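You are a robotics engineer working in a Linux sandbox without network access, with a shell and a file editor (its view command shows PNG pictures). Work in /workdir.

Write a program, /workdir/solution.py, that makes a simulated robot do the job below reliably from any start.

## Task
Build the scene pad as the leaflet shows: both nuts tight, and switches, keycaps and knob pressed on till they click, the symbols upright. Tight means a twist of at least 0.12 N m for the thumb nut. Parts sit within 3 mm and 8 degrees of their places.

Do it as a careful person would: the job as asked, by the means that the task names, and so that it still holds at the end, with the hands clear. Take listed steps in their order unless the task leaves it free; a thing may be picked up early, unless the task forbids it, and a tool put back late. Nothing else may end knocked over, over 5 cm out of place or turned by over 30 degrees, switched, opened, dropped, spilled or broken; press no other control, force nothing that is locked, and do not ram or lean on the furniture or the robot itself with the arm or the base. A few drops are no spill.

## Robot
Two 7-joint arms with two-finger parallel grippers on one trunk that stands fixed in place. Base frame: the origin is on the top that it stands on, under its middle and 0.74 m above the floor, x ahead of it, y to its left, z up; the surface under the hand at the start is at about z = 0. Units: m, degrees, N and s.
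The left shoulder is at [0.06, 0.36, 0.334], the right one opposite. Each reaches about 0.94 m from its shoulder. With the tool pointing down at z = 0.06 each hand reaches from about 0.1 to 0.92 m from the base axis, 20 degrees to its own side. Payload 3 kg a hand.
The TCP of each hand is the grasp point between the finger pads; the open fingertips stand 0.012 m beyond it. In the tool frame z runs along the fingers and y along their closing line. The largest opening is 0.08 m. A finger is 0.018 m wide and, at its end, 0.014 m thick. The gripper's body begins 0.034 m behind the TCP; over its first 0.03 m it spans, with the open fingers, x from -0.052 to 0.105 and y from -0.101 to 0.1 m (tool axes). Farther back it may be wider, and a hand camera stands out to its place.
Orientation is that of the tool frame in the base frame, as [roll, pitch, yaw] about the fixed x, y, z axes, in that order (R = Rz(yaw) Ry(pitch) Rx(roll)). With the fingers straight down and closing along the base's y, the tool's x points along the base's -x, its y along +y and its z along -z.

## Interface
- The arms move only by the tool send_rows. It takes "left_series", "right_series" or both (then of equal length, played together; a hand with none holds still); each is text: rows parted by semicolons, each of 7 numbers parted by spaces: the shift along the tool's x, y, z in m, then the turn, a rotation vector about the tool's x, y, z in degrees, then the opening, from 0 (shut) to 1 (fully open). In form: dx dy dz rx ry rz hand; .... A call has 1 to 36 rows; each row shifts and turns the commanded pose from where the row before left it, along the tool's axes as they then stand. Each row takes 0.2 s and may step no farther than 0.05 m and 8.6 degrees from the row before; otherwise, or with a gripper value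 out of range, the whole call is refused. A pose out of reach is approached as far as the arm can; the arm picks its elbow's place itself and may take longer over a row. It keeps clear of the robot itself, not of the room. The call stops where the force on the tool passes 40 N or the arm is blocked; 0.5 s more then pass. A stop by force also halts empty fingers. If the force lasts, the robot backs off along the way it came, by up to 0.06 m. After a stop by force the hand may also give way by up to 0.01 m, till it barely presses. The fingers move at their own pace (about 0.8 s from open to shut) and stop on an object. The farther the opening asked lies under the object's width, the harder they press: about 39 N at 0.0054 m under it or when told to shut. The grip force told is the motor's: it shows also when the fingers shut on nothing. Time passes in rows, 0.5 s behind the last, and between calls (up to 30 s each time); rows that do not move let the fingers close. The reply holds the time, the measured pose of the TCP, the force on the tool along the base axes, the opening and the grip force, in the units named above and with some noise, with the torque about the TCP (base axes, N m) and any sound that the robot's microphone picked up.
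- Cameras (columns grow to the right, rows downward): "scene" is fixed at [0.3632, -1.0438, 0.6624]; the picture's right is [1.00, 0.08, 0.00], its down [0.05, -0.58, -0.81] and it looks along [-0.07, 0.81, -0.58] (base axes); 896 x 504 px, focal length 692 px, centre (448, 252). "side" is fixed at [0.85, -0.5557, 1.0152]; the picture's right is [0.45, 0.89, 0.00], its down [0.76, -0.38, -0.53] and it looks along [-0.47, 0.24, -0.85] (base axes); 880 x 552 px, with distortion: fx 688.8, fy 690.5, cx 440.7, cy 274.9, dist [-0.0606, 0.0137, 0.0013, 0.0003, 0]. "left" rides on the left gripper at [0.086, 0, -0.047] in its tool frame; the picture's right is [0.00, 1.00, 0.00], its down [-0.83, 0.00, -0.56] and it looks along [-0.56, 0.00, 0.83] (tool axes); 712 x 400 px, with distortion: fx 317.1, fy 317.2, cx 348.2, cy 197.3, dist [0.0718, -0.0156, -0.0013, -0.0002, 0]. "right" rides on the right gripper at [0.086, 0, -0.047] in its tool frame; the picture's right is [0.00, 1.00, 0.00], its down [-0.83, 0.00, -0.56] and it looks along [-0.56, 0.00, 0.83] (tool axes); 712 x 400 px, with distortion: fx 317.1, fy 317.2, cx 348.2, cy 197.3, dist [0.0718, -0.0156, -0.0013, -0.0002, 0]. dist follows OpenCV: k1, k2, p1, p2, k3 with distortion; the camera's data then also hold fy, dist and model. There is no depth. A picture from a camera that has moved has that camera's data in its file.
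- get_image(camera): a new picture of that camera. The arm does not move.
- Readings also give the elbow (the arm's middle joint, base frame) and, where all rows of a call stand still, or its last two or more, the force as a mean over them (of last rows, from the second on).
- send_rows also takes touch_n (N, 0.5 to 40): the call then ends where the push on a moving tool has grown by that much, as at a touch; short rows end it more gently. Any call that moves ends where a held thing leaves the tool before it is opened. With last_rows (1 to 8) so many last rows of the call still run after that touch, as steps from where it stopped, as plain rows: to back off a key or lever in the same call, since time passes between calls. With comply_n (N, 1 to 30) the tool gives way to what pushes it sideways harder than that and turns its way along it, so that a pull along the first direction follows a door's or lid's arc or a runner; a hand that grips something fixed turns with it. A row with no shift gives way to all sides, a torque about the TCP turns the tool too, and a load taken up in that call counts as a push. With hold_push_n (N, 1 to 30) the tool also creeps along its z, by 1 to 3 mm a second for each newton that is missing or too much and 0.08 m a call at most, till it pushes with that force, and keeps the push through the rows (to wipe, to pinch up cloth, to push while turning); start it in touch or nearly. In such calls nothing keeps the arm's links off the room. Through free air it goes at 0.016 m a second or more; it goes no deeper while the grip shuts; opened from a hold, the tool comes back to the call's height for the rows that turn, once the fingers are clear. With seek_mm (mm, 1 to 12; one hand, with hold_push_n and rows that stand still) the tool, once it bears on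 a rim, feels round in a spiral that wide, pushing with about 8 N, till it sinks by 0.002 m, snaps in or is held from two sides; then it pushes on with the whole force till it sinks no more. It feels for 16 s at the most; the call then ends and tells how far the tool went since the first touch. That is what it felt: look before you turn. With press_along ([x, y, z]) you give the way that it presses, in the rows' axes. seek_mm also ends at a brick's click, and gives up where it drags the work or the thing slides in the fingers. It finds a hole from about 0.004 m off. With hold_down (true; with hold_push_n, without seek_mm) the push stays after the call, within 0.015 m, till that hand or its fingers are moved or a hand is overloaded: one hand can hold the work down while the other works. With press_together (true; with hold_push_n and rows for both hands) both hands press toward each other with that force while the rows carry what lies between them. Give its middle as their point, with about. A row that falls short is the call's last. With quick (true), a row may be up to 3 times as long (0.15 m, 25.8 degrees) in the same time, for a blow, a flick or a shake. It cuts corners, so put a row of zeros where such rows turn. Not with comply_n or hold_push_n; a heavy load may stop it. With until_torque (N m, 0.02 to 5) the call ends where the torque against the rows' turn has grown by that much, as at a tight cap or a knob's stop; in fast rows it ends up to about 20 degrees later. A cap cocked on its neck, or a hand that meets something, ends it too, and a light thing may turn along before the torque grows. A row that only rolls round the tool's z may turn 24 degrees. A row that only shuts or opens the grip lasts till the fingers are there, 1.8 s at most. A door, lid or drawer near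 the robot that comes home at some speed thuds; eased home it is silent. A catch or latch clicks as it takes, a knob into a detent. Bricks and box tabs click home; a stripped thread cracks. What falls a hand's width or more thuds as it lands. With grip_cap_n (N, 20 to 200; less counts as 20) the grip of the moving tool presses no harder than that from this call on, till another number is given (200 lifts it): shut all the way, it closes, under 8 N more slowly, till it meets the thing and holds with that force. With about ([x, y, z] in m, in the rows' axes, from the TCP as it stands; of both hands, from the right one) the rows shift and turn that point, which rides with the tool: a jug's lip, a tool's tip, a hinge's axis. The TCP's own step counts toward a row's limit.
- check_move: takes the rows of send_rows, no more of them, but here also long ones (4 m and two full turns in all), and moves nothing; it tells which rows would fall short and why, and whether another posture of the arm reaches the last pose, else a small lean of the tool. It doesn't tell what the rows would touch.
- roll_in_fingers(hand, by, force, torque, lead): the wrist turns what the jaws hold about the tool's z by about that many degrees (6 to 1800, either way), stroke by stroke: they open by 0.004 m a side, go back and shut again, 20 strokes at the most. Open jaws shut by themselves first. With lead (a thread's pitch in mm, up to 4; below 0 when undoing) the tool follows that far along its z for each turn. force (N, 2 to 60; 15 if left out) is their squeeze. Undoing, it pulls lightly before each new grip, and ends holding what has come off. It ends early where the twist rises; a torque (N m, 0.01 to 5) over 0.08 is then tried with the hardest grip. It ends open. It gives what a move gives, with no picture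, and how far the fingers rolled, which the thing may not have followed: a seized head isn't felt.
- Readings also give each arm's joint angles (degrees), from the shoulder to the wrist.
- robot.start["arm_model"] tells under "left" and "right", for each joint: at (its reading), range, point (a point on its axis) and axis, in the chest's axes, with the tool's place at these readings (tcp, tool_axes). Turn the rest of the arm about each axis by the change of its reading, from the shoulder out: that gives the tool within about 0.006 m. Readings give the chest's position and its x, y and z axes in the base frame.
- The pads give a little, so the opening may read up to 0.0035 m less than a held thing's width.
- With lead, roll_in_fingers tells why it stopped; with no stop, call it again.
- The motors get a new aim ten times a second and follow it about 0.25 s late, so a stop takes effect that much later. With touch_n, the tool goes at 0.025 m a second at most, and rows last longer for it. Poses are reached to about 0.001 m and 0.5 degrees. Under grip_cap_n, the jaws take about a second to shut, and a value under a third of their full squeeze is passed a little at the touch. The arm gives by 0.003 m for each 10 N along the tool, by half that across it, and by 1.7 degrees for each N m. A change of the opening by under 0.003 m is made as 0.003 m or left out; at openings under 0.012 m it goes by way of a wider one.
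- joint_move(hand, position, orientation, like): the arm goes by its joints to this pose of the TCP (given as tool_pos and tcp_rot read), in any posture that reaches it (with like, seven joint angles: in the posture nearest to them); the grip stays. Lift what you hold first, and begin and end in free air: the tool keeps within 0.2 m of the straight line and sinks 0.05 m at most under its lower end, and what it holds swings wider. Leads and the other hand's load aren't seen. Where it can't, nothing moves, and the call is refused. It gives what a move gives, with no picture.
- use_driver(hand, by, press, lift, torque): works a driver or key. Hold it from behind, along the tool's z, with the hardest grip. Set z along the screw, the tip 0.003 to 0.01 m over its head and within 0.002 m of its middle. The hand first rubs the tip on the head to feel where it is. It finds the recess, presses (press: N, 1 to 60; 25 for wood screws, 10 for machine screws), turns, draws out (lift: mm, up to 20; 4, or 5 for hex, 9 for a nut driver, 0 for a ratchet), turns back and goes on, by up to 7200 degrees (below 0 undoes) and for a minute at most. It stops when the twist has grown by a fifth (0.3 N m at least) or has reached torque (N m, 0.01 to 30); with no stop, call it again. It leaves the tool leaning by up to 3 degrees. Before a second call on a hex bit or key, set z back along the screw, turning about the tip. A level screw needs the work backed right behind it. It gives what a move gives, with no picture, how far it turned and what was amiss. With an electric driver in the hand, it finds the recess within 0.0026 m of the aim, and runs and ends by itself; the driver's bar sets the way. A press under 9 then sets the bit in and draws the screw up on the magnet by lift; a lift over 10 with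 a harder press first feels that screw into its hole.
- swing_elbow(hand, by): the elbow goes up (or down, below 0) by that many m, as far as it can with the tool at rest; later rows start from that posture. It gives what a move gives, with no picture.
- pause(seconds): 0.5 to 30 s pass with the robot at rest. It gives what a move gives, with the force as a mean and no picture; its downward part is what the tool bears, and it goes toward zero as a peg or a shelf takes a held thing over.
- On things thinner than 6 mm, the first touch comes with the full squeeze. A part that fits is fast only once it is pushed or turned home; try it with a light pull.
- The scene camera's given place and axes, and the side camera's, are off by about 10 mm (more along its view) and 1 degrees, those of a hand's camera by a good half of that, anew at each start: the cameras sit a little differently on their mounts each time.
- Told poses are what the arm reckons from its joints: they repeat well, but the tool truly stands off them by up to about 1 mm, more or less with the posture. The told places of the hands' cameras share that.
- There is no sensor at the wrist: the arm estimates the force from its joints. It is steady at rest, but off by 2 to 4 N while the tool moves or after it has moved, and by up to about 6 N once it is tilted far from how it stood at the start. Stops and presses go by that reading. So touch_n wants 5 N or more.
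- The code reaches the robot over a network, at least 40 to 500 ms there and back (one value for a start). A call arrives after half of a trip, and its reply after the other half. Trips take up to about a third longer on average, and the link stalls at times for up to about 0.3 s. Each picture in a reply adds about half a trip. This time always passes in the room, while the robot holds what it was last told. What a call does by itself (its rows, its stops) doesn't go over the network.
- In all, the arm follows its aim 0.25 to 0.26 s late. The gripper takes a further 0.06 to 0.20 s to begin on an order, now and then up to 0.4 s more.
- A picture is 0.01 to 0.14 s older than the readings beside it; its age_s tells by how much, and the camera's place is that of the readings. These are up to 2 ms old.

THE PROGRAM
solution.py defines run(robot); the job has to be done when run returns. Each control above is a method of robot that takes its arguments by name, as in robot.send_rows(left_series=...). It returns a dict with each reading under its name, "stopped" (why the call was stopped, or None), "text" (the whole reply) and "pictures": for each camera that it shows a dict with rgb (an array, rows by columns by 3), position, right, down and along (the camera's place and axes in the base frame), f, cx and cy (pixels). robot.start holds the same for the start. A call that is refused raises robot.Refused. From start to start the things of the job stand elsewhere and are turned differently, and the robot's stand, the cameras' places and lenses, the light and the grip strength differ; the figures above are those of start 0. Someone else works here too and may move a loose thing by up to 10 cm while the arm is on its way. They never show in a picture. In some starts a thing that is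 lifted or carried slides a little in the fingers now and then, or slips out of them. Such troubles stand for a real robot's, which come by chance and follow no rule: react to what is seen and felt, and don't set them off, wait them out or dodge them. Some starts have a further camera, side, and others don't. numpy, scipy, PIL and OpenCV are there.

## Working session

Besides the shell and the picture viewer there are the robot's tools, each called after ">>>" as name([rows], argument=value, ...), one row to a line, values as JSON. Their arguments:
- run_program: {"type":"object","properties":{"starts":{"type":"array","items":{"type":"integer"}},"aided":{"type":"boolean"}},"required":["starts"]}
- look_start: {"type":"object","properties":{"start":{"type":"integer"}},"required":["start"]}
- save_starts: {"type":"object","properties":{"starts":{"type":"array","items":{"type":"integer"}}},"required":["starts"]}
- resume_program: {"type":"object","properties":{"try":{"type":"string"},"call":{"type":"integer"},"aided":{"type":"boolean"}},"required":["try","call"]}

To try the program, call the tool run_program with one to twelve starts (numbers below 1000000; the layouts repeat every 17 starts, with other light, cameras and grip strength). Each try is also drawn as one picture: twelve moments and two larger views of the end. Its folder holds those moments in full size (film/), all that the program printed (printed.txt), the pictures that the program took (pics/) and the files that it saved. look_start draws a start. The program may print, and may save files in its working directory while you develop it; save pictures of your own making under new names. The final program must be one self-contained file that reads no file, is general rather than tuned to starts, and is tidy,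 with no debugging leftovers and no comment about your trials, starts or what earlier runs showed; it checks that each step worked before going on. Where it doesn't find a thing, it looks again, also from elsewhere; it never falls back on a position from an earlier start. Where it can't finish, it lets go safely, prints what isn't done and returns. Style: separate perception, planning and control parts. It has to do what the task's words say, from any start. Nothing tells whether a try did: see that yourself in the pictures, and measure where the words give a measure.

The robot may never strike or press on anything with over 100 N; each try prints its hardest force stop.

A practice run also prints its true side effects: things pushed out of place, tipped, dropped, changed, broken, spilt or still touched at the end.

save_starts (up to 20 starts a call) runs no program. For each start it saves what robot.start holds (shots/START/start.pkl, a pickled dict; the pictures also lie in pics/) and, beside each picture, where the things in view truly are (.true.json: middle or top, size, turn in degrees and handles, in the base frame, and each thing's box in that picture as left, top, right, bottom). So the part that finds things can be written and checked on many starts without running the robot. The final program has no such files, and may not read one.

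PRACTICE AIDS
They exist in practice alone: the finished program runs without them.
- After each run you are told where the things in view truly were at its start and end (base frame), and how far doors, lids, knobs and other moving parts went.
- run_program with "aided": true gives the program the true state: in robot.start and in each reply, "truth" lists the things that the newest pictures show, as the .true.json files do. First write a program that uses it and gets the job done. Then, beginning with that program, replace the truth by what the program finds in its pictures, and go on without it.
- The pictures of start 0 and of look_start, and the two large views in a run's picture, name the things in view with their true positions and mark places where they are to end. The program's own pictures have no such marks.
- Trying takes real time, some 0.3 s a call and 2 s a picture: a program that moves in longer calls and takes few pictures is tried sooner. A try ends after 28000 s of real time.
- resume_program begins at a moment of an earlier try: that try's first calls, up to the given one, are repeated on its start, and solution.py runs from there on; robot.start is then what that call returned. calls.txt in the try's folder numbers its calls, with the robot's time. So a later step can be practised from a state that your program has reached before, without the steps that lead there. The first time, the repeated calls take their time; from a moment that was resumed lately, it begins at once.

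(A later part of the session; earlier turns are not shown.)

```bash
cd /workdir; ls; wc -l src/*.py; ls dev; ls runs | tail -20; df -h . | tail -1
```

```text
build.py
dev
pics
runs
shots
solution.py
src
start0
tmp
   126 src/a_head.py
   247 src/b_sight.py
   172 src/c_shapes.py
   208 src/c_spot.py
   140 src/c_watch.py
   111 src/d_kin.py
   157 src/e_room.py
   214 src/f_grasp.py
   226 src/g_hand.py
   496 src/h_job.py
  2097 total
base0.py
base4.pkl
cal1.py
cal2.py
cal3.py
cal4.pkl
cal4.py
cal9.pkl
cl.sh
core0.py
ed.py
geo.py
ins.py
kin0.py
lg.sh
lib.py
mk_bv.py
mont.py
q1.py
q2.py
q3.py
rooms.pkl
show.py
sl.sh
t_b2.py
t_b3.py
t_b4.py
t_b5.py
t_blob.py
t_bv.py
t_cal.py
t_fit.py
t_held.py
t_keep.py
t_keep2.py
t_keep3.py
t_kin.py
t_knob0.py
t_knob1.py
t_knob2.py
t_knob3.py
t_knob4.py
t_knob5.py
t_knob6.py
t_leaf.py
t_plan.py
t_probe.py
t_reach.py
t_regress.py
t_room.py
t_spot.py
t_sw0.py
t_sw1.py
t_sw2.py
t_sw3.py
t_why.py
truth.py
v.py
vm.py
x1.py
x10.py
x2.py
x3.py
x4.py
x5.py
x6.py
x7.py
x8.py
x9.py
x_hand.py
x_log.py
y1.py
y2.py
y3.py
y4.py
y5.py
y6.py
039_start2
039_start3
039_start6
039_start9
040_start10
040_start14
040_start6
040_start9
041_start17
041_start18
041_start19
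041_start20
041_start21
041_start22
041_start23
041_start24
041_start25
041_start26
041_start27
041_start28
/dev/vda        252G  2.7G   79G   4% /
```

```bash
cd /workdir; cat src/a_head.py src/b_sight.py
```

```text
"""Builds the scene pad with two arms, guided by the hand cameras.

The file has five parts: the product and rigid motions, perception, planning, control, and the job.
Lengths are in m and angles in degrees; poses are 4x4 matrices in the base frame unless named otherwise.
"""
import copy
import itertools
from collections import namedtuple
from contextlib import suppress
from functools import cached_property, partial, reduce

import cv2
import numpy as np
from numpy.linalg import inv, norm
from scipy.ndimage import gaussian_filter1d
from scipy.spatial import ConvexHull
from scipy.spatial.distance import cdist
from scipy.spatial.transform import Rotation

MM = 1e-3
SIDES = ("left", "right")

# ======================================================================================================
# The product. Pad frame: origin on the table under the base's middle, x to the right and y to the back
# as the leaflet's view from above shows it (the orange stripe is at the front).
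# ======================================================================================================

DECK_Z = 14 * MM
BOARD_THICK = 1.6 * MM
PLATE_THICK = 5 * MM
PLATE_Z = DECK_Z + BOARD_THICK + PLATE_THICK
SHEET = (160 * MM, 58 * MM)                                 # length and width of both board and plate
STUDS = [(-70 * MM, 12 * MM), (70 * MM, 12 * MM)]
STUD_TOP = 34 * MM
SHAFT = (38 * MM, 0.0)
SHAFT_TOP = 37 * MM
KEYS = {
    "record": (-42 * MM, 17.5 * MM), "play": (-18 * MM, 17.5 * MM), "pause": (6 * MM, 17.5 * MM),
    "stop": (-42 * MM, -17.5 * MM), "plus": (-18 * MM, -17.5 * MM), "minus": (6 * MM, -17.5 * MM),
}
SWITCH_Z = PLATE_Z - 5 * MM                                 # underside of a switch that is home
LEAFLET_WIDTH, LEAFLET_HEIGHT, LEAFLET_LEAN, LEAFLET_DEPTH = 0.42, 0.265, 0.134, 0.193


# ======================================================================================================
# Rigid motions
# ======================================================================================================

def frame(position=(0.0, 0.0, 0.0), rotation=np.eye(3)):
    pose = np.eye(4)
    pose[:3, :3], pose[:3, 3] = rotation, position
    return pose


def shift(x=0.0, y=0.0, z=0.0):
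    return frame((x, y, z))


def turn(axis, degrees):
    """Rotation about "x", "y" or "z"; an array of angles gives an array of poses."""
    angle = np.radians(degrees)
    i, j = {"x": (1, 2), "y": (2, 0), "z": (0, 1)}[axis]
    pose = np.tile(np.eye(4), np.shape(angle) + (1, 1))
    pose[..., i, i] = pose[..., j, j] = np.cos(angle)
    pose[..., j, i], pose[..., i, j] = np.sin(angle), -np.sin(angle)
    return pose


def level(x, y, z=0.0, yaw=0.0):
    return shift(x, y, z) @ turn("z", yaw)


def twist(step):
    """The pose of a shift and a rotation vector, as six numbers."""
    return frame(step[:3], cv2.Rodrigues(np.radians(np.asarray(step[3:6], float)))[0])


def untwist(pose):
    return np.r_[pose[:3, 3], Rotation.from_matrix(pose[:3, :3]).as_rotvec(degrees=True)]


def blend(a, b, share):
    return a @ twist(share * untwist(inv(a) @ b))


def apply(pose, points):
    return np.asarray(points) @ pose[:3, :3].T + pose[:3, 3]


def place_of(pose):
    return pose[:3, 3]


def yaw_of(pose):
    return np.degrees(np.arctan2(pose[1, 0], pose[0, 0]))


def tilt_of(pose):
    return np.degrees(np.arccos(min(1.0, abs(pose[2, 2]))))


def apart(a, b):
    """Level distance between two poses."""
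    return norm(a[:2, 3] - b[:2, 3])


def raised(pose, height):
    return shift(z=height) @ pose


def backed(tool, height):
    """The pose that is that much higher, back along the fingers."""
    return tool @ shift(z=height / min(tool[2, 2], -0.5))


def wrap(degrees, period=360):
    return (degrees + period / 2) % period - period / 2


def unit(vectors):
    return vectors / (norm(vectors, axis=-1, keepdims=True) + 1e-12)


DOWN = turn("y", 180)                                       # fingers down, the camera looking along +x
FINGERTIP = 12.4 * MM                                       # how far the fingers reach beyond the TCP
FULL_OPENING = 0.08


# ======================================================================================================
# Perception: pictures, and models of edges that are fitted to them
# ======================================================================================================

ROBOT = 2                                                   # marks the pixels that the robot may cover


class View:
    """One picture with its lens, the told pose of its camera and the correction of that pose."""

    def __init__(self, picture, fix=np.eye(4), tool=None):
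        self.rgb = picture["rgb"].astype(np.float32)
        axes = np.column_stack([picture["right"], picture["down"], picture["along"]])
        self.told = frame(picture["position"], Rotation.from_matrix(axes).as_matrix())
        self.fix, self.tool = fix, tool
        self.lens = np.array([[picture["f"], 0, picture["cx"]], [0, picture.get("fy", picture["f"]), picture["cy"]],
                              [0, 0, 1]], float)
        self.distortion = np.array(picture.get("dist", np.zeros(5)), float)
        self.hidden = np.zeros(self.rgb.shape[:2], np.uint8)

    @property
    def camera(self):
        return self.told @ self.fix

    def pixels(self, points):
        """Pixels of points given in the camera's frame."""
        x, y = np.moveaxis(points[..., :2] / np.maximum(points[..., 2:], MM), -1, 0)
        k1, k2, p1, p2, k3 = self.distortion
        r2 = np.minimum(x * x + y * y, 2.5)
        gain = 1 + r2 * (k1 + r2 * (k2 + r2 * k3))
        bent = np.stack([x * gain + 2 * p1 * x * y + p2 * (r2 + 2 * x * x),
                         y * gain + p1 * (r2 + 2 * y * y) + 2 * p2 * x * y], -1)
        return bent * np.diag(self.lens)[:2] + self.lens[:2, 2]

    def project(self, points):
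        return self.pixels(apply(inv(self.camera), points))

    def sample(self, pixels, image=None):
        pixels = pixels.astype(np.float32)
        return cv2.remap(self.rgb if image is None else image, pixels[..., 0], pixels[..., 1], cv2.INTER_LINEAR,
                         borderMode=cv2.BORDER_REPLICATE)

    def shows(self, pixels, margin=4):
        size = np.array(self.hidden.shape[::-1])
        inside = ((pixels > margin) & (pixels < size - 1 - margin)).all(-1)
        u, v = np.moveaxis(np.clip(pixels, 0, size - 1).astype(int), -1, 0)
        return inside & (self.hidden[v, u] == 0)

    def hide(self, corners, margin=3):
        """Marks what a convex body, given in the base frame, covers."""
        points = apply(inv(self.camera), np.linspace(corners[:, None], corners, 16).reshape(-1, 3))
        pixels = self.pixels(points[points[:, 2] > 0.01])
        if len(pixels):
            hull = cv2.convexHull(np.round(pixels).astype(np.int32))
            cv2.fillConvexPoly(self.hidden, hull, 1)
            cv2.polylines(self.hidden, [hull], True, 1, 2 * margin)

    def without(self, *bodies):
        view = copy.copy(self)
        view.hidden = self.hidden.copy()
        for corners in bodies:
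            view.hide(corners)
        return view

    @cached_property
    def rays(self):
        """Directions, in the camera's frame, of every fourth pixel each way."""
        height, width = self.hidden.shape
        pixels = np.stack(np.meshgrid(np.arange(1.5, width, 4), np.arange(1.5, height, 4)), -1)
        flat = cv2.undistortPoints(pixels.reshape(-1, 1, 2), self.lens, self.distortion).reshape(pixels.shape)
        return unit(np.dstack([flat, np.ones(flat.shape[:2])]))

    def hide_balls(self, balls, margin):
        middles, radii = apply(inv(self.camera), balls[:, :3]), balls[:, 3] + margin
        distances = norm(middles, axis=1)
        outside = distances > radii
        covered = self.rays @ unit(middles[outside]).T > np.sqrt(1 - (radii / distances)[outside] ** 2)
        self.hidden |= ROBOT * cv2.resize(covered.any(-1).astype(np.uint8), self.hidden.shape[::-1])

    def before_robot(self):
        """The view for a thing that is known to lie in front of the robot."""
        view = copy.copy(self)
        view.hidden = self.hidden % ROBOT
        return view

    def plan(self, image, points):
        """The image's values at points of the room, and zero where the view doesn't show them."""
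        local = apply(inv(self.camera), points)
        pixels = self.pixels(local)
        shown = self.shows(pixels) & (local[..., 2] > 0.02)
        return self.sample(pixels, image) * shown.reshape(shown.shape + (1,) * (image.ndim - 2))

    @cached_property
    def tints(self):
        """For each pixel, against the table's grey: how much lighter, redder than green and yellower than blue."""
        small = self.rgb[2::4, 2::4]
        rays = self.rays @ self.camera[:3, :3].T
        spots = place_of(self.camera) + rays * (self.camera[2, 3] / np.maximum(-rays[..., 2:], 1e-3))
        grey = (np.ptp(small, axis=2) < 0.25 * small.mean(2)) & (small.mean(2) > 55) & (self.hidden[2::4, 2::4] == 0)
        near = grey & (np.abs(spots[..., :2] - (0.25, 0)) < (0.2, 0.4)).all(-1)
        table = np.median(small[near if near.sum() > 300 else grey if grey.any() else ...].reshape(-1, 3), 0)
        mix = np.array([[1 / 3, 1 / 3, 1 / 3], [1, -1, 0], [0.5, 0.5, -1]])
        return (np.log((self.rgb + 15) / (table + 15)) @ mix.T).astype(np.float32)


# Points on edges, the edges' directions, points on their inner side, and the colour direction in which the
# inner side exceeds the outer.
Edges = namedtuple("Edges", "at along inner hue")

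LIGHT = np.ones(3) / 3
DARK = -LIGHT
RED, GREEN, BLUE = np.array([1, -0.5, -0.5]), np.array([-1, 1, 0]), np.array([-1, 0, 1])
ORANGE, YELLOW = -BLUE, np.array([0.5, 0.5, -1])
SHINY = np.zeros(3)                                         # may be lighter or darker


def join(*sets):
    return Edges(*(np.concatenate(column) for column in zip(*sets)))


def pick(edges, which):
    return Edges(*(column[which] for column in edges))


def moved(pose, edges):
    return Edges(apply(pose, edges.at), edges.along @ pose[:3, :3].T, apply(pose, edges.inner), edges.hue)


def rectangle(length, width, x=0.0, y=0.0, z=0.0):
    """Corners, counterclockwise; the measures are in mm as in all shapes below."""
    return (np.array([[-1, -1, 0], [1, -1, 0], [1, 1, 0], [-1, 1, 0]]) * [length / 2, width / 2, 0] + [x, y, z]) * MM


def square(side, x=0.0, y=0.0, z=0.0):
    return rectangle(side, side, x, y, z)


def circle(diameter, x=0.0, y=0.0, z=0.0, count=20):
    angle = (np.arange(count) + 0.5) * 2 * np.pi / count
    return (np.c_[np.cos(angle), np.sin(angle), 0 * angle] * diameter / 2 / np.cos(np.pi / count) + [x, y, z]) * MM


def strokes(starts, ends, inner, hue, spacing):
    counts = np.maximum(1, np.round(norm(ends - starts, axis=1) / (spacing * MM))).astype(int)
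    k = np.repeat(np.arange(len(starts)), counts)
    share = (np.arange(len(k)) - (np.cumsum(counts) - counts)[k] + 0.5) / counts[k]
    return Edges(starts[k] + share[:, None] * (ends - starts)[k], unit(ends - starts)[k],
                 np.broadcast_to(inner, starts.shape)[k], np.tile(np.array(hue, float), (len(k), 1)))


def outline(corners, hue, spacing, eye=None, inset=0.0):
    """Sides of a level polygon with its inside to the left; with an eye, only those that hide their wall."""
    starts, ends = corners, np.roll(corners, -1, 0)
    along = unit(ends - starts)
    left = np.cross([0, 0, 1.0], along)
    keep = np.ones(len(starts), bool) if eye is None else ((eye - starts) * left).sum(1) > 0
    return strokes((starts + inset * MM * along)[keep], (ends - inset * MM * along)[keep],
                   ((starts + ends) / 2 + MM * left)[keep], hue, spacing)


def silhouette(low, top, hue, spacing, eye, foot=True):
    """Outline of the convex body between two level polygons, as the eye above it sees it."""
    next_low, next_top = np.roll(low, -1, 0), np.roll(top, -1, 0)
    seen = (np.cross(next_low - low, top - low) * (eye - low)).sum(1) > 0
    flank = seen != np.roll(seen, 1)
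    return strokes(np.concatenate([low[seen & foot], top[~seen], low[flank]]),
                   np.concatenate([next_low[seen & foot], next_top[~seen], top[flank]]),
                   (low.mean(0) + top.mean(0)) / 2, hue, spacing)


def in_picture(view, edges):
    """Those of the edges (in the camera's frame) that the view shows, with their pixels and outward normals."""
    pixels = view.pixels(edges.at)
    normals = unit((view.pixels(edges.at + 0.1 * MM * edges.along) - pixels)[:, ::-1] * [1, -1])
    normals *= np.sign(((pixels - view.pixels(edges.inner)) * normals).sum(1))[:, None]
    shown = view.shows(pixels) & (edges.at[:, 2] > 0.02)
    return shown, pixels[shown], normals[shown]


def contrast(steps, hues):
    """How well colour steps suit the hues that are expected of them."""
    return np.where(hues.any(-1), (steps * hues).sum(-1), np.abs(steps.mean(-1)))


def trace(view, pixels, normals, hues, reach):
    """Offset and strength of the steepest colour step along each normal."""
    if not len(pixels):
        return np.zeros(0), np.zeros(0)
    offsets = np.arange(-reach - 2, reach + 2.01, 0.25)
    profile = view.sample(pixels[:, None] + offsets[:, None] * normals[:, None])
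    slope = contrast(-4 * gaussian_filter1d(profile, 2.5, axis=1, order=1)[:, 7:-7], hues[:, None])
    before, here, after = slope[:, :-2], slope[:, 1:-1], slope[:, 2:]
    peaks = np.where((here >= before) & (here > after), here, 0)
    top = (np.arange(len(pixels)), peaks.argmax(1))
    fine = 0.125 * (before - after)[top] / np.minimum((before - 2 * here + after)[top], -1e-6)
    return offsets[8:-8][top[1]] + np.clip(fine, -0.125, 0.125), peaks[top]


Fit = namedtuple("Fit", "values support count")
FAINT = 3.0                                                 # grey levels a pixel: weaker steps are no edges


def adjust(shape, views, in_camera, spreads, reaches):
    """Finds the values for which in_camera(view, values) lays the shape on the edges in the views.

    The values start at zero and are expected within their spreads; the search narrows through the reaches
    (pixels). The support is the share of the visible edge points that lie on an edge in the end.
    """
    spreads = np.asarray(spreads, float)
    values = np.zeros(len(spreads))
    for reach in reaches:
        misses, slopes, count = [], [], 0
        for view in views:
            pose = in_camera(view, values * spreads)
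            edges = shape(place_of(inv(pose)))
            shown, pixels, normals = in_picture(view, moved(pose, edges))
            offsets, strengths = trace(view, pixels, normals, edges.hue[shown], reach)
            found, count = strengths > FAINT, count + len(pixels)
            nudged = [view.pixels(apply(in_camera(view, (values + 1e-4 * step) * spreads), edges.at[shown][found]))
                      for step in np.eye(len(values))]
            slopes.append(((nudged - pixels[found]) * normals[found]).sum(-1).T / 1e-4)
            misses.append(-offsets[found])
        misses, slopes = np.concatenate(misses), np.concatenate(slopes)
        step = np.zeros(len(values))
        for _ in range(8):
            weights = 4 / (1 + ((misses + slopes @ step) / (0.15 * reach + 0.05)) ** 2)
            step = -np.linalg.solve(slopes.T @ (slopes * weights[:, None]) + np.eye(len(values)),
                                    slopes.T @ (weights * misses) + values)
        values += step
    return Fit(values * spreads, (np.abs(misses + slopes @ step) < 0.6).sum() / max(count, 1), count)


Sighting = namedtuple("Sighting", "pose support count")
ON_TABLE = (3 * MM, 3 * MM, 0.7 * MM, 0.1, 0.1, 5)
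ANYHOW = (3 * MM, 3 * MM, 3 * MM, 3, 3, 3)


def settle(shape, views, guess, spreads=ON_TABLE, reaches=(5, 4, 3, 2, 1.5)):
    """The pose near the guess at which the shape fits the views."""
    fit = adjust(shape, views, lambda view, step: inv(view.camera) @ guess @ twist(step), spreads, reaches)
    return Sighting(guess @ twist(fit.values), fit.support, fit.count)


def best(sightings):
    return max(sightings, key=lambda sighting: sighting.support)
```

```bash
cd /workdir; cat src/c_shapes.py src/c_spot.py
```

```text
# ------------------------------------------------------------------------------------------------------
# The things' edges as an eye sees them, in frames with the origin under each thing's middle
# ------------------------------------------------------------------------------------------------------

def base_edges(eye):
    return join(outline(rectangle(175.3, 75.7, z=7.4), DARK, 4, eye, 4),
                outline(rectangle(155.7, 43.9, z=14), LIGHT, 4, eye, 1),
                outline(rectangle(160.1, 4.3, y=-34.4, z=8.7), ORANGE, 4))


def covered_base_edges(eye):
    return join(outline(rectangle(175.3, 75.7, z=7.4), DARK, 4, eye, 4),
                outline(rectangle(160.1, 4.3, y=-34.4, z=8.7), ORANGE, 4))


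def leaflet_corners(pose):
    half, depth = LEAFLET_WIDTH / 2, LEAFLET_DEPTH
    return apply(pose, [(x, y, z) for x in (-half, half) for y, z in ((0, 0), (depth, 0), (LEAFLET_LEAN, LEAFLET_HEIGHT))])


def leaflet_edges(eye):
    face = leaflet_corners(np.eye(4))[[0, 3, 5, 2]]
    return strokes(face, np.roll(face, -1, 0), face.mean(0), LIGHT, 12)


def sheet_edges(thickness, hue, eye):
    edges = silhouette(rectangle(160, 58), rectangle(160, 58, z=thickness), hue, 4, eye)
    return pick(edges, (np.abs(edges.at[:, :2]) < np.array(SHEET) / 2 - 4 * MM).any(1))


def board_edges(eye):
    holes = [outline(circle(6, x / MM, y / MM, 1.6, 10)[::-1], GREEN, 3, eye) for x, y in STUDS]
    encoder = silhouette(square(12, 38, 0, 1.6), square(12, 38, 0, 8), -GREEN, 3, eye)
    return join(sheet_edges(1.6, GREEN, eye), encoder, *holes)


def plate_edges(eye):
    holes = [outline(square(14.1, x / MM, y / MM, 5)[::-1], ORANGE, 3, eye, 1.5) for x, y in KEYS.values()]
    holes += [outline(circle(5.5, x / MM, y / MM, 5, 10)[::-1], ORANGE, 3, eye) for x, y in STUDS]
    return join(sheet_edges(5, ORANGE, eye), outline(square(15.2, 38, 0, 5)[::-1], ORANGE, 3, eye, 1.5), *holes)


def nut_edges(eye):
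    return join(silhouette(circle(17.35, z=2.2), circle(17.35, z=11), YELLOW, 3, eye),
                outline(circle(5.6, z=11, count=10), DARK, 3))


def nut_marks(eye):
    return join(outline(circle(17.2, z=11), SHINY, 3), outline(circle(5.6, z=11, count=16), DARK, 3))


def seated_nut_edges(eye):
    return join(silhouette(circle(17.35, z=2.2), circle(17.35, z=11), GREEN, 3, eye, False),
                outline(circle(5, z=12, count=10), BLUE, 3))


def near_sides(side, z, hue, eye):
    """The sides of a square that face the eye; the hue is that of their outer neighbour against them."""
    return outline(square(side, z=z)[::-1], hue, 1.5, eye, 1.5)


def stem_edges(eye):
    red = outline(square(6.65, z=11.5), RED, 1.2, inset=0.6)
    return pick(red, red.at[:, :2] @ unit(eye[:2]) > -MM)


def switch_edges(eye):
    return join(stem_edges(eye), outline(square(12.7, z=11.4), LIGHT, 1.5, inset=1), near_sides(15.6, 4.9, DARK, eye),
                near_sides(13.6, 1.1, LIGHT, eye))


def switch_marks(eye):
    return join(stem_edges(eye), near_sides(12.7, 11.5, SHINY, eye), near_sides(15.6, 4.9, DARK, eye))


def seated_switch_edges(eye):
    return join(stem_edges(eye), outline(square(12.7, z=11.4), SHINY, 1.5, inset=1), near_sides(15.6, 5, ORANGE, eye))


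PLUS = np.array([(x * c - y * s, x * s + y * c, 10) for c, s in ((1, 0), (0, 1), (-1, 0), (0, -1))
                 for x, y in ((4.85, -1.4), (4.85, 1.4), (1.4, 1.4))]) * MM
# For each cap: the hue of its body against grey, the hue of its symbol against its body, and the symbol.
CAP_LOOKS = {
    "record": (RED, (0, 0.5, 0.5), [circle(8.6, z=10, count=16)]),
    "play": (GREEN, LIGHT, [np.array([(-3.3, -4.75, 10), (4.9, 0, 10), (-3.3, 4.75, 10)]) * MM]),
    "pause": (YELLOW, DARK, [rectangle(2.5, 8.6, x, z=10) for x in (-2.3, 2.3)]),
    "stop": (DARK, LIGHT, [square(7.5, z=10)]),
    "plus": (BLUE, LIGHT, [PLUS]),
    "minus": (-GREEN / 2 + BLUE * 0.8, LIGHT, [rectangle(9.6, 2.75, z=10)]),
}


def symbol_edges(name, eye):
    _, ink, symbol = CAP_LOOKS[name]
    return join(*(outline(corners, ink, 1.3, inset=0.5) for corners in symbol))


def cap_edges(name, eye):
    return join(silhouette(square(17.8), square(15.3, z=9.4), CAP_LOOKS[name][0], 1.5, eye), symbol_edges(name, eye))


def knob_edges(eye):
    rim = outline(circle(19.1, z=15.3, count=30), LIGHT, 2)
    rim.hue[rim.at[:, :2] @ unit(eye[:2]) < -3 * MM] = SHINY
    side = silhouette(circle(20), circle(20, z=15.3), DARK, 2, eye)
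    return join(rim, pick(side, side.at[:, 2] < 15 * MM))


# A kind of part: its edges, those of them that show against any background, the support that a true sighting
# has at least, its width between the fingers, its box, the number of turns about its axis that leave it the
# same, the places of the fingertips on it, and the height at which the fingers have to cover it.
Kind = namedtuple("Kind", "name edges marks sure width size turns grips waist", defaults=[0.0])


def small_kind(name, edges, marks, sure, width, height, turns, tips, waist):
    grips = [level(0, 0, tips * MM, yaw) for yaw in range(0, 360, 30 if turns == 12 else 90)]
    return Kind(name, edges, marks, sure, width * MM, np.array([width, width, height]) * MM, turns, grips, waist * MM)


BOARD = Kind("board", board_edges, board_edges, 0.42, 12 * MM, np.array([*SHEET, BOARD_THICK]), 1,
             [level(*SHAFT, 2.8 * MM, yaw) for yaw in (90, -90)])
PLATE = Kind("plate", plate_edges, plate_edges, 0.42, SHEET[1], np.array([*SHEET, PLATE_THICK]), 1,
             [level(0, 0, 0.5 * MM, yaw) @ shift(-22 * MM) for yaw in (0, 180)])
NUT = small_kind("nut", nut_edges, nut_marks, 0.52, 17.4, 11, 12, 4.5, 7)
SWITCH = small_kind("switch", switch_edges, switch_marks, 0.48, 15.6, 15, 4, 3, 5.4)
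KNOB = small_kind("knob", knob_edges, knob_edges, 0.42, 20, 16, 12, 4, 9)
CAPS = {name: small_kind(name, partial(cap_edges, name), partial(symbol_edges, name), 0.55, 18, 10, turns, 0.7, 1.5)
        for name, turns in zip(KEYS, (4, 1, 2, 4, 4, 2))}
SMALL_KINDS = {kind.name: kind for kind in (NUT, SWITCH, KNOB, *CAPS.values())}
SHEET_COLOURS = {"board": "green", "plate": "orange"}

# A place in the pad: the part's edges and pose there, how high over it the part can first touch, and under
# which height it has found its way in.
Seat = namedtuple("Seat", "label kind edges pose entry entered")
SEATS = (
    [Seat("board", BOARD, board_edges, shift(z=DECK_Z), 20 * MM, 12 * MM),
     Seat("plate", PLATE, plate_edges, shift(z=PLATE_Z - PLATE_THICK), 18.4 * MM, 11 * MM)]
    + [Seat(f"{side} nut", NUT, seated_nut_edges, shift(*stud, PLATE_Z), 13.4 * MM, 7.5 * MM)
       for side, stud in zip(SIDES, STUDS)]
    + [Seat(f"{name} switch", SWITCH, seated_switch_edges, shift(*key, SWITCH_Z), 6 * MM, 3.6 * MM)
       for name, key in KEYS.items()]
    + [Seat(f"{name} cap", CAPS[name], partial(symbol_edges, name), shift(*key, 27.1 * MM), 4 * MM, 2.9 * MM)
       for name, key in KEYS.items()]
    + [Seat("knob", KNOB, knob_edges, shift(*SHAFT, 27 * MM), 10 * MM, 8 * MM)])


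def unhidden(edges, eye, corners):
    """Those of the edges that no upright box with these corners hides from the eye."""
    ends = (np.array([corners.min(0), corners.max(0)])[:, None] - edges.at) / (eye - edges.at + 1e-9)
    return pick(edges, np.maximum(ends.min(0).max(1), 0) >= ends.max(0).min(1))


def built_edges(seats, eye):
    """The plate and the small parts on it, in the pad's frame."""
    shaft = box_corners(shift(*SHAFT), (6 * MM, 6 * MM, SHAFT_TOP))
    sets = []
    for seat in (seat for seat in seats[1:] if seat.kind is not NUT):
        edges = moved(seat.pose, seat.edges(eye - place_of(seat.pose)))
        if seat.kind is PLATE:                              # the base's stripe blurs the plate's front edge
            edges = unhidden(pick(edges, edges.at[:, 1] > MM - SHEET[1] / 2), eye, shaft)
        for other in seats[2:]:
            if other is not seat:
                edges = unhidden(edges, eye, box_corners(other.pose, other.kind.size, 0.3 * MM))
        sets.append(edges)
    return join(*sets)


def box_corners(pose, size, margin=0.0):
    length, width, height = np.asarray(size) / MM + margin / MM * np.array([2, 2, 1])
    return apply(pose, np.r_[rectangle(length, width), rectangle(length, width, z=height)])


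# ------------------------------------------------------------------------------------------------------
# Finding things without knowing where they are
# ------------------------------------------------------------------------------------------------------

def ramp(values, low, high):
    return np.clip((values - low) / (high - low), 0, 1).astype(np.float32)


def colour_maps(view):
    light, red, yellow = np.moveaxis(view.tints, -1, 0)
    brightest = cv2.dilate(light, np.ones((9, 9)))
    busy = cv2.blur(brightest - cv2.erode(light, np.ones((9, 9))), (15, 15))
    return {"orange": ramp(red, 0.2, 0.45) * ramp(yellow, 0.3, 0.6),
            "green": ramp(-red, 0.1, 0.3),
            "dark": ramp(-light, 0.25, 0.55) * ramp(np.abs(red), 0.35, 0.2),
            "print": ramp(cv2.blur(brightest, (15, 15)), 0.02, 0.15) * ramp(busy, 0.2, 0.45)}


def patch(length, width, x=0.0, y=0.0, z=0.0, rim=None):
    """Points that fill a level rectangle, or only its rim; in mm."""
    points = np.stack(np.meshgrid(np.linspace(-0.5, 0.5, 41) * length, np.linspace(-0.5, 0.5, 21) * width, 0), -1)
    points = points.reshape(-1, 3)
    if rim:
        points = points[(np.abs(points[:, :2]) >= np.array([length, width]) / 2 - rim).any(1)]
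    return (points + [x, y, z]) * MM


def sheet_stencil(colour, height):
    return [(colour, 1, patch(152, 52, z=height)), (colour, -1, patch(184, 80, z=height, rim=5))]


# Stencils: the colour to look for, whether it speaks for or against the thing, and where.
BASE_STENCIL = [("dark", 1, patch(170, 70, y=1, z=8, rim=6)), ("orange", 0.4, patch(150, 1, y=-34.4, z=8)),
                ("dark", -1, patch(198, 98, z=8, rim=4)), ("orange", -2, patch(150, 50, y=5, z=12))]
LEAFLET_STENCIL = (
    [("print", 0.25, patch(400, 20, y=share * LEAFLET_LEAN / MM, z=share * LEAFLET_HEIGHT / MM))
     for share in (0.1, 0.35, 0.6, 0.85)]
    + [("print", -0.4, patch(400, 20, y=-40))]
    + [("print", -0.2, patch(20, 20, x, 0.35 * LEAFLET_LEAN / MM, 0.35 * LEAFLET_HEIGHT / MM)) for x in (-245, 245)])


def ground(middle, half, cell):
    """A square grid of points on the table."""
    steps = np.arange(-half, half, cell)
    return np.stack(np.meshgrid(steps + middle[0], steps + middle[1], 0), -1)[:, :, 0]


def best_match(views, stencil, middle, half, cell, yaws):
    """The level pose within the square at which the stencil suits the views best, and its score (about 1)."""
    grid, maps = ground(middle, half, cell), [colour_maps(view) for view in views]
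    layers = []
    for colour, _, points in stencil:
        spots = grid + [0, 0, points[0, 2]]
        seen = sum(view.plan(np.ones(view.hidden.shape, np.float32), spots) for view in views)
        layers.append(sum(view.plan(own[colour], spots) for view, own in zip(views, maps)) / np.maximum(seen, 1))
    reach = int(max(norm(points[:, :2], axis=1).max() for _, _, points in stencil) / cell) + 1
    winner, best_score = None, -np.inf
    for yaw in yaws:
        score = 0
        for layer, (_, weight, points) in zip(layers, stencil):
            kernel = np.zeros((2 * reach + 1,) * 2, np.float32)
            columns, rows = np.round(apply(turn("z", yaw), points)[:, :2] / cell).astype(int).T + reach
            np.add.at(kernel, (rows, columns), weight / len(points))
            score = score + cv2.filter2D(layer, -1, kernel, borderType=cv2.BORDER_CONSTANT)
        if score.max() > best_score:
            winner, best_score = level(*grid[np.unravel_index(score.argmax(), score.shape)], yaw), score.max()
    return winner, best_score


def stripe_redness(views, base):
    stripe = apply(base, patch(150, 5, y=-34.4, z=8.7))[None]
    return max(view.plan(view.tints[..., 1], stripe).mean() for view in views)


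def find_leaflet_and_base(views):
    """Their poses from views of the whole table; None for one that isn't seen."""
    leaflet, score = best_match(views, LEAFLET_STENCIL, (0.3, 0), 0.7, 0.012, range(0, 360, 5))
    if score < 0.6:
        return None, None
    leaflet = settle(leaflet_edges, views, leaflet, (0.02, 0.02, 0.2 * MM, 0.01, 0.01, 4), (14, 10, 7, 5, 4)).pose
    views, sightings = [view.without(leaflet_corners(leaflet)) for view in views], []
    for view in views:
        rough, _ = best_match([view], BASE_STENCIL, (0.25, 0), 0.5, 4 * MM, range(0, 360, 5))
        sightings += [settle(base_edges, [view], rough @ turn("z", yaw), (0.01, 0.01, 0.2 * MM, 0.01, 0.01, 4), (4, 3, 2, 1.5))
                      for yaw in (0, 180)]
    base = max(sightings, key=lambda sighting: sighting.support * sighting.count)
    front = max((base.pose, base.pose @ turn("z", 180)), key=partial(stripe_redness, views))
    return leaflet, front if base.support > 0.5 and stripe_redness(views, front) > 0.15 else None


def camera_fix_and_base(views, guess):
    """The correction of the camera's told pose, and the base's pose, on which all the views agree; or None."""
    fit = adjust(base_edges, views, lambda view, x: inv(view.told @ twist(x[:6])) @ guess @ twist(x[6:]),
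                 [6 * MM] * 3 + [0.6] * 3 + [0.01, 0.01, MM, 0.1, 0.1, 3], (30, 25, 20, 15, 10, 8, 5, 3, 2, 2))
    if len(views) >= 4 and fit.support > 0.6:
        return twist(fit.values[:6]), guess @ twist(fit.values[6:])


Blob = namedtuple("Blob", "place name distance")
HUES = {"minus": -56, "plus": -113, "play": 164, "record": 30, "pause": 80}


def name_by_colour(tints):
    """What a small thing seems to be, from the tints of a patch that covers it."""
    light, red, _ = np.sort(tints, 0).T
    _, *colour = tints[np.argsort(-norm(tints[:, 1:], axis=1))[:40]].mean(0)
    hue, depth = np.degrees(np.arctan2(colour[1], colour[0])), norm(colour)
    darkest, lightest = light[:30].mean(), light[-15:].mean()
    if depth > 0.38:
        name = min(HUES, key=lambda name: abs(wrap(HUES[name] - hue)))
        return "nut" if name == "pause" and (hue < 77 or depth < 0.88) else name
    if red[-6:].mean() > 0.17:
        return "switch"
    if darkest < -0.72 and lightest > 0.08:
        return "stop"
    return "knob" if depth < 0.15 and darkest < -0.15 else None


def blobs(view):
    """The small things that stand alone on the table in this view."""
    eye, cell = place_of(view.camera), 2 * MM
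    grid = ground(eye, min(1.6 * eye[2], 0.4), cell) + [0, 0, 8 * MM]
    tints = view.plan(cv2.GaussianBlur(view.tints, (0, 0), max(0.5, 0.4 * cell * view.lens[0, 0] / eye[2])), grid)
    shown = view.plan(np.ones(view.hidden.shape, np.uint8), grid)
    table = cv2.medianBlur(np.clip(128 + 100 * tints, 0, 255).astype(np.uint8), 31) / np.float32(100) - 1.275
    tints = (tints - table) * shown[..., None]
    fine, coarse = (cv2.GaussianBlur(view.tints[..., 0], (0, 0), blur) for blur in (0.7, 2))
    detail = view.plan(cv2.GaussianBlur(np.abs(fine - coarse), (0, 0), 1.5), grid)
    detail = np.maximum(detail - 1.5 * np.median(detail[shown >= shown.max()]), 0)
    energy = cv2.GaussianBlur(norm(tints * np.float32([0.6, 1, 0.7]), axis=2), (0, 0), 1.0)
    lumps = cv2.GaussianBlur(np.minimum(energy + 4 * detail, 0.35), (0, 0), 2.8)
    peaks = (lumps == cv2.dilate(lumps, np.ones((11, 11)))) & (lumps > 0.14) & (norm(table[..., 1:], axis=2) < 0.15)
    peaks &= cv2.erode(shown, np.ones((13, 13)), borderValue=0) > 0
    spokes = np.arange(5, 15)[:, None, None] * circle(2, count=24)[:, :2] / MM
    found = []
    for row, column in zip(*np.nonzero(peaks)):
        alone = view.sample(spokes + [column, row], energy).min(0).max() < 0.75 * min(lumps[row, column], 0.2)
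        right, down = np.round(np.clip(3 * (grid[row, column] - eye)[:2] / eye[2], -2, 2)).astype(int)
        name = name_by_colour(tints[max(row + down - 6, 0):row + down + 7, max(column + right - 6, 0):column + right + 7].reshape(-1, 3))
        if alone and name:
            found.append(Blob(grid[row, column] * [1, 1, 0], name, norm(grid[row, column] - eye)))
    return found


def sweep(shape, view, guess, reach, yaws):
    """Poses within the level reach of the guess at which the shape lies best on edges: one for each yaw, best first."""
    offsets = ground((0, 0), reach, MM).reshape(-1, 3)
    middle = place_of(guess) + [0, 0, 8 * MM]
    slides = (view.project(middle + offsets) - view.project(middle))[:, None]
    smooth = cv2.GaussianBlur(view.rgb, (0, 0), 0.8)
    found = []
    for yaw in yaws:
        pose = guess @ turn("z", yaw)
        edges = shape(place_of(inv(pose) @ view.camera))
        shown, pixels, normals = in_picture(view, moved(inv(view.camera) @ pose, edges))
        if shown.any():
            steps = np.subtract(*(view.sample(pixels + slides + way * normals, smooth) for way in (-1.5, 1.5)))
            scores = np.tanh(contrast(steps, edges.hue[shown]) / 25).mean(1)
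            found.append((scores.max(), frame(offsets[scores.argmax()]) @ pose))
    return [pose for _, pose in sorted(found, key=lambda item: -item[0])] or [guess]


def star(view, guess, reach):
    """The knob's pose within the level reach of the guess, from the point where the streaks on its top meet.

    Its outline is faint, so the support is the sum of the streaks' and the outline's.
    """
    cell, light = 0.25 * MM, view.tints[..., 0]
    grid = ground((0, 0), reach + 9 * MM, cell)
    shade = view.plan(light - cv2.GaussianBlur(light, (0, 0), 0.8), apply(guess, grid + [0, 0, KNOB.size[2]]))
    slope = np.gradient(shade, axis=1) + 1j * np.gradient(shade, axis=0)
    lie = slope ** 2 / (np.abs(slope) ** 2 + 0.003 ** 2)
    spokes = ground((0, 0), 8.5 * MM, cell) @ [1, 1j, 0]
    ring = (np.abs(spokes) > 3 * MM) & (np.abs(spokes) < 8.5 * MM)
    across = -unit(spokes[..., None])[..., 0] ** 2 * ring / ring.sum()
    scores = sum(cv2.filter2D(part(lie).astype(np.float32), -1, part(across)) for part in (np.real, np.imag))
    scores[np.abs(grid).max(-1) > reach] = -1
    pose = guess @ frame(grid[np.unravel_index(scores.argmax(), scores.shape)])
    rim = settle(knob_edges, [view], pose, (MM, MM, 0.5 * MM, 0.1, 0.1, 0.1), (4, 2, 1.5))
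    return Sighting(pose, scores.max() + rim.support, rim.count)


def recognise(kind, view, guess, spreads):
    """The pose of a part near the guess, whatever is behind it."""
    return star(view, guess, 2 * spreads[0]) if kind is KNOB else settle(kind.marks, [view], guess, spreads)


def locate(kind, view, guess, reach=5 * MM, yaws=(-8, 0, 8)):
    """The pose of a part that the view shows within a few millimetres and degrees of the guess."""
    if kind.name in SHEET_COLOURS:
        return settle(kind.edges, [view], guess, (6 * MM, 6 * MM, 5 * MM, 4, 4, 4), (16, 12, 8, 5, 3, 2, 1.5))
    guess = level(*place_of(guess)[:2], 0, yaw_of(guess))
    if kind is KNOB:
        return star(view, guess, reach)
    starts = sweep(kind.edges, view, guess, reach, [0] if kind is NUT else yaws)[:3]
    pose, support, count = best(settle(kind.edges, [view], start, ON_TABLE, (3, 2, 1.5)) for start in starts)
    support = np.sqrt(support * settle(kind.marks, [view], pose, ON_TABLE, (2, 1.5)).support)
    return Sighting(frame(place_of(pose), guess[:3, :3]) if kind is NUT else pose, support, count)


def discover(kind, view, rough):
    """The pose of a part whose place is roughly known, but not how it is turned."""
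    if kind.name not in SHEET_COLOURS:
        return locate(kind, view, rough, 15 * MM, np.arange(0, 360 / kind.turns, 10))
    starts = [raised(rough, height) @ turn("z", yaw) for yaw in (0, 180) for height in (0, 0.016)]
    return locate(kind, view, best(locate(kind, view, start) for start in starts).pose)
```

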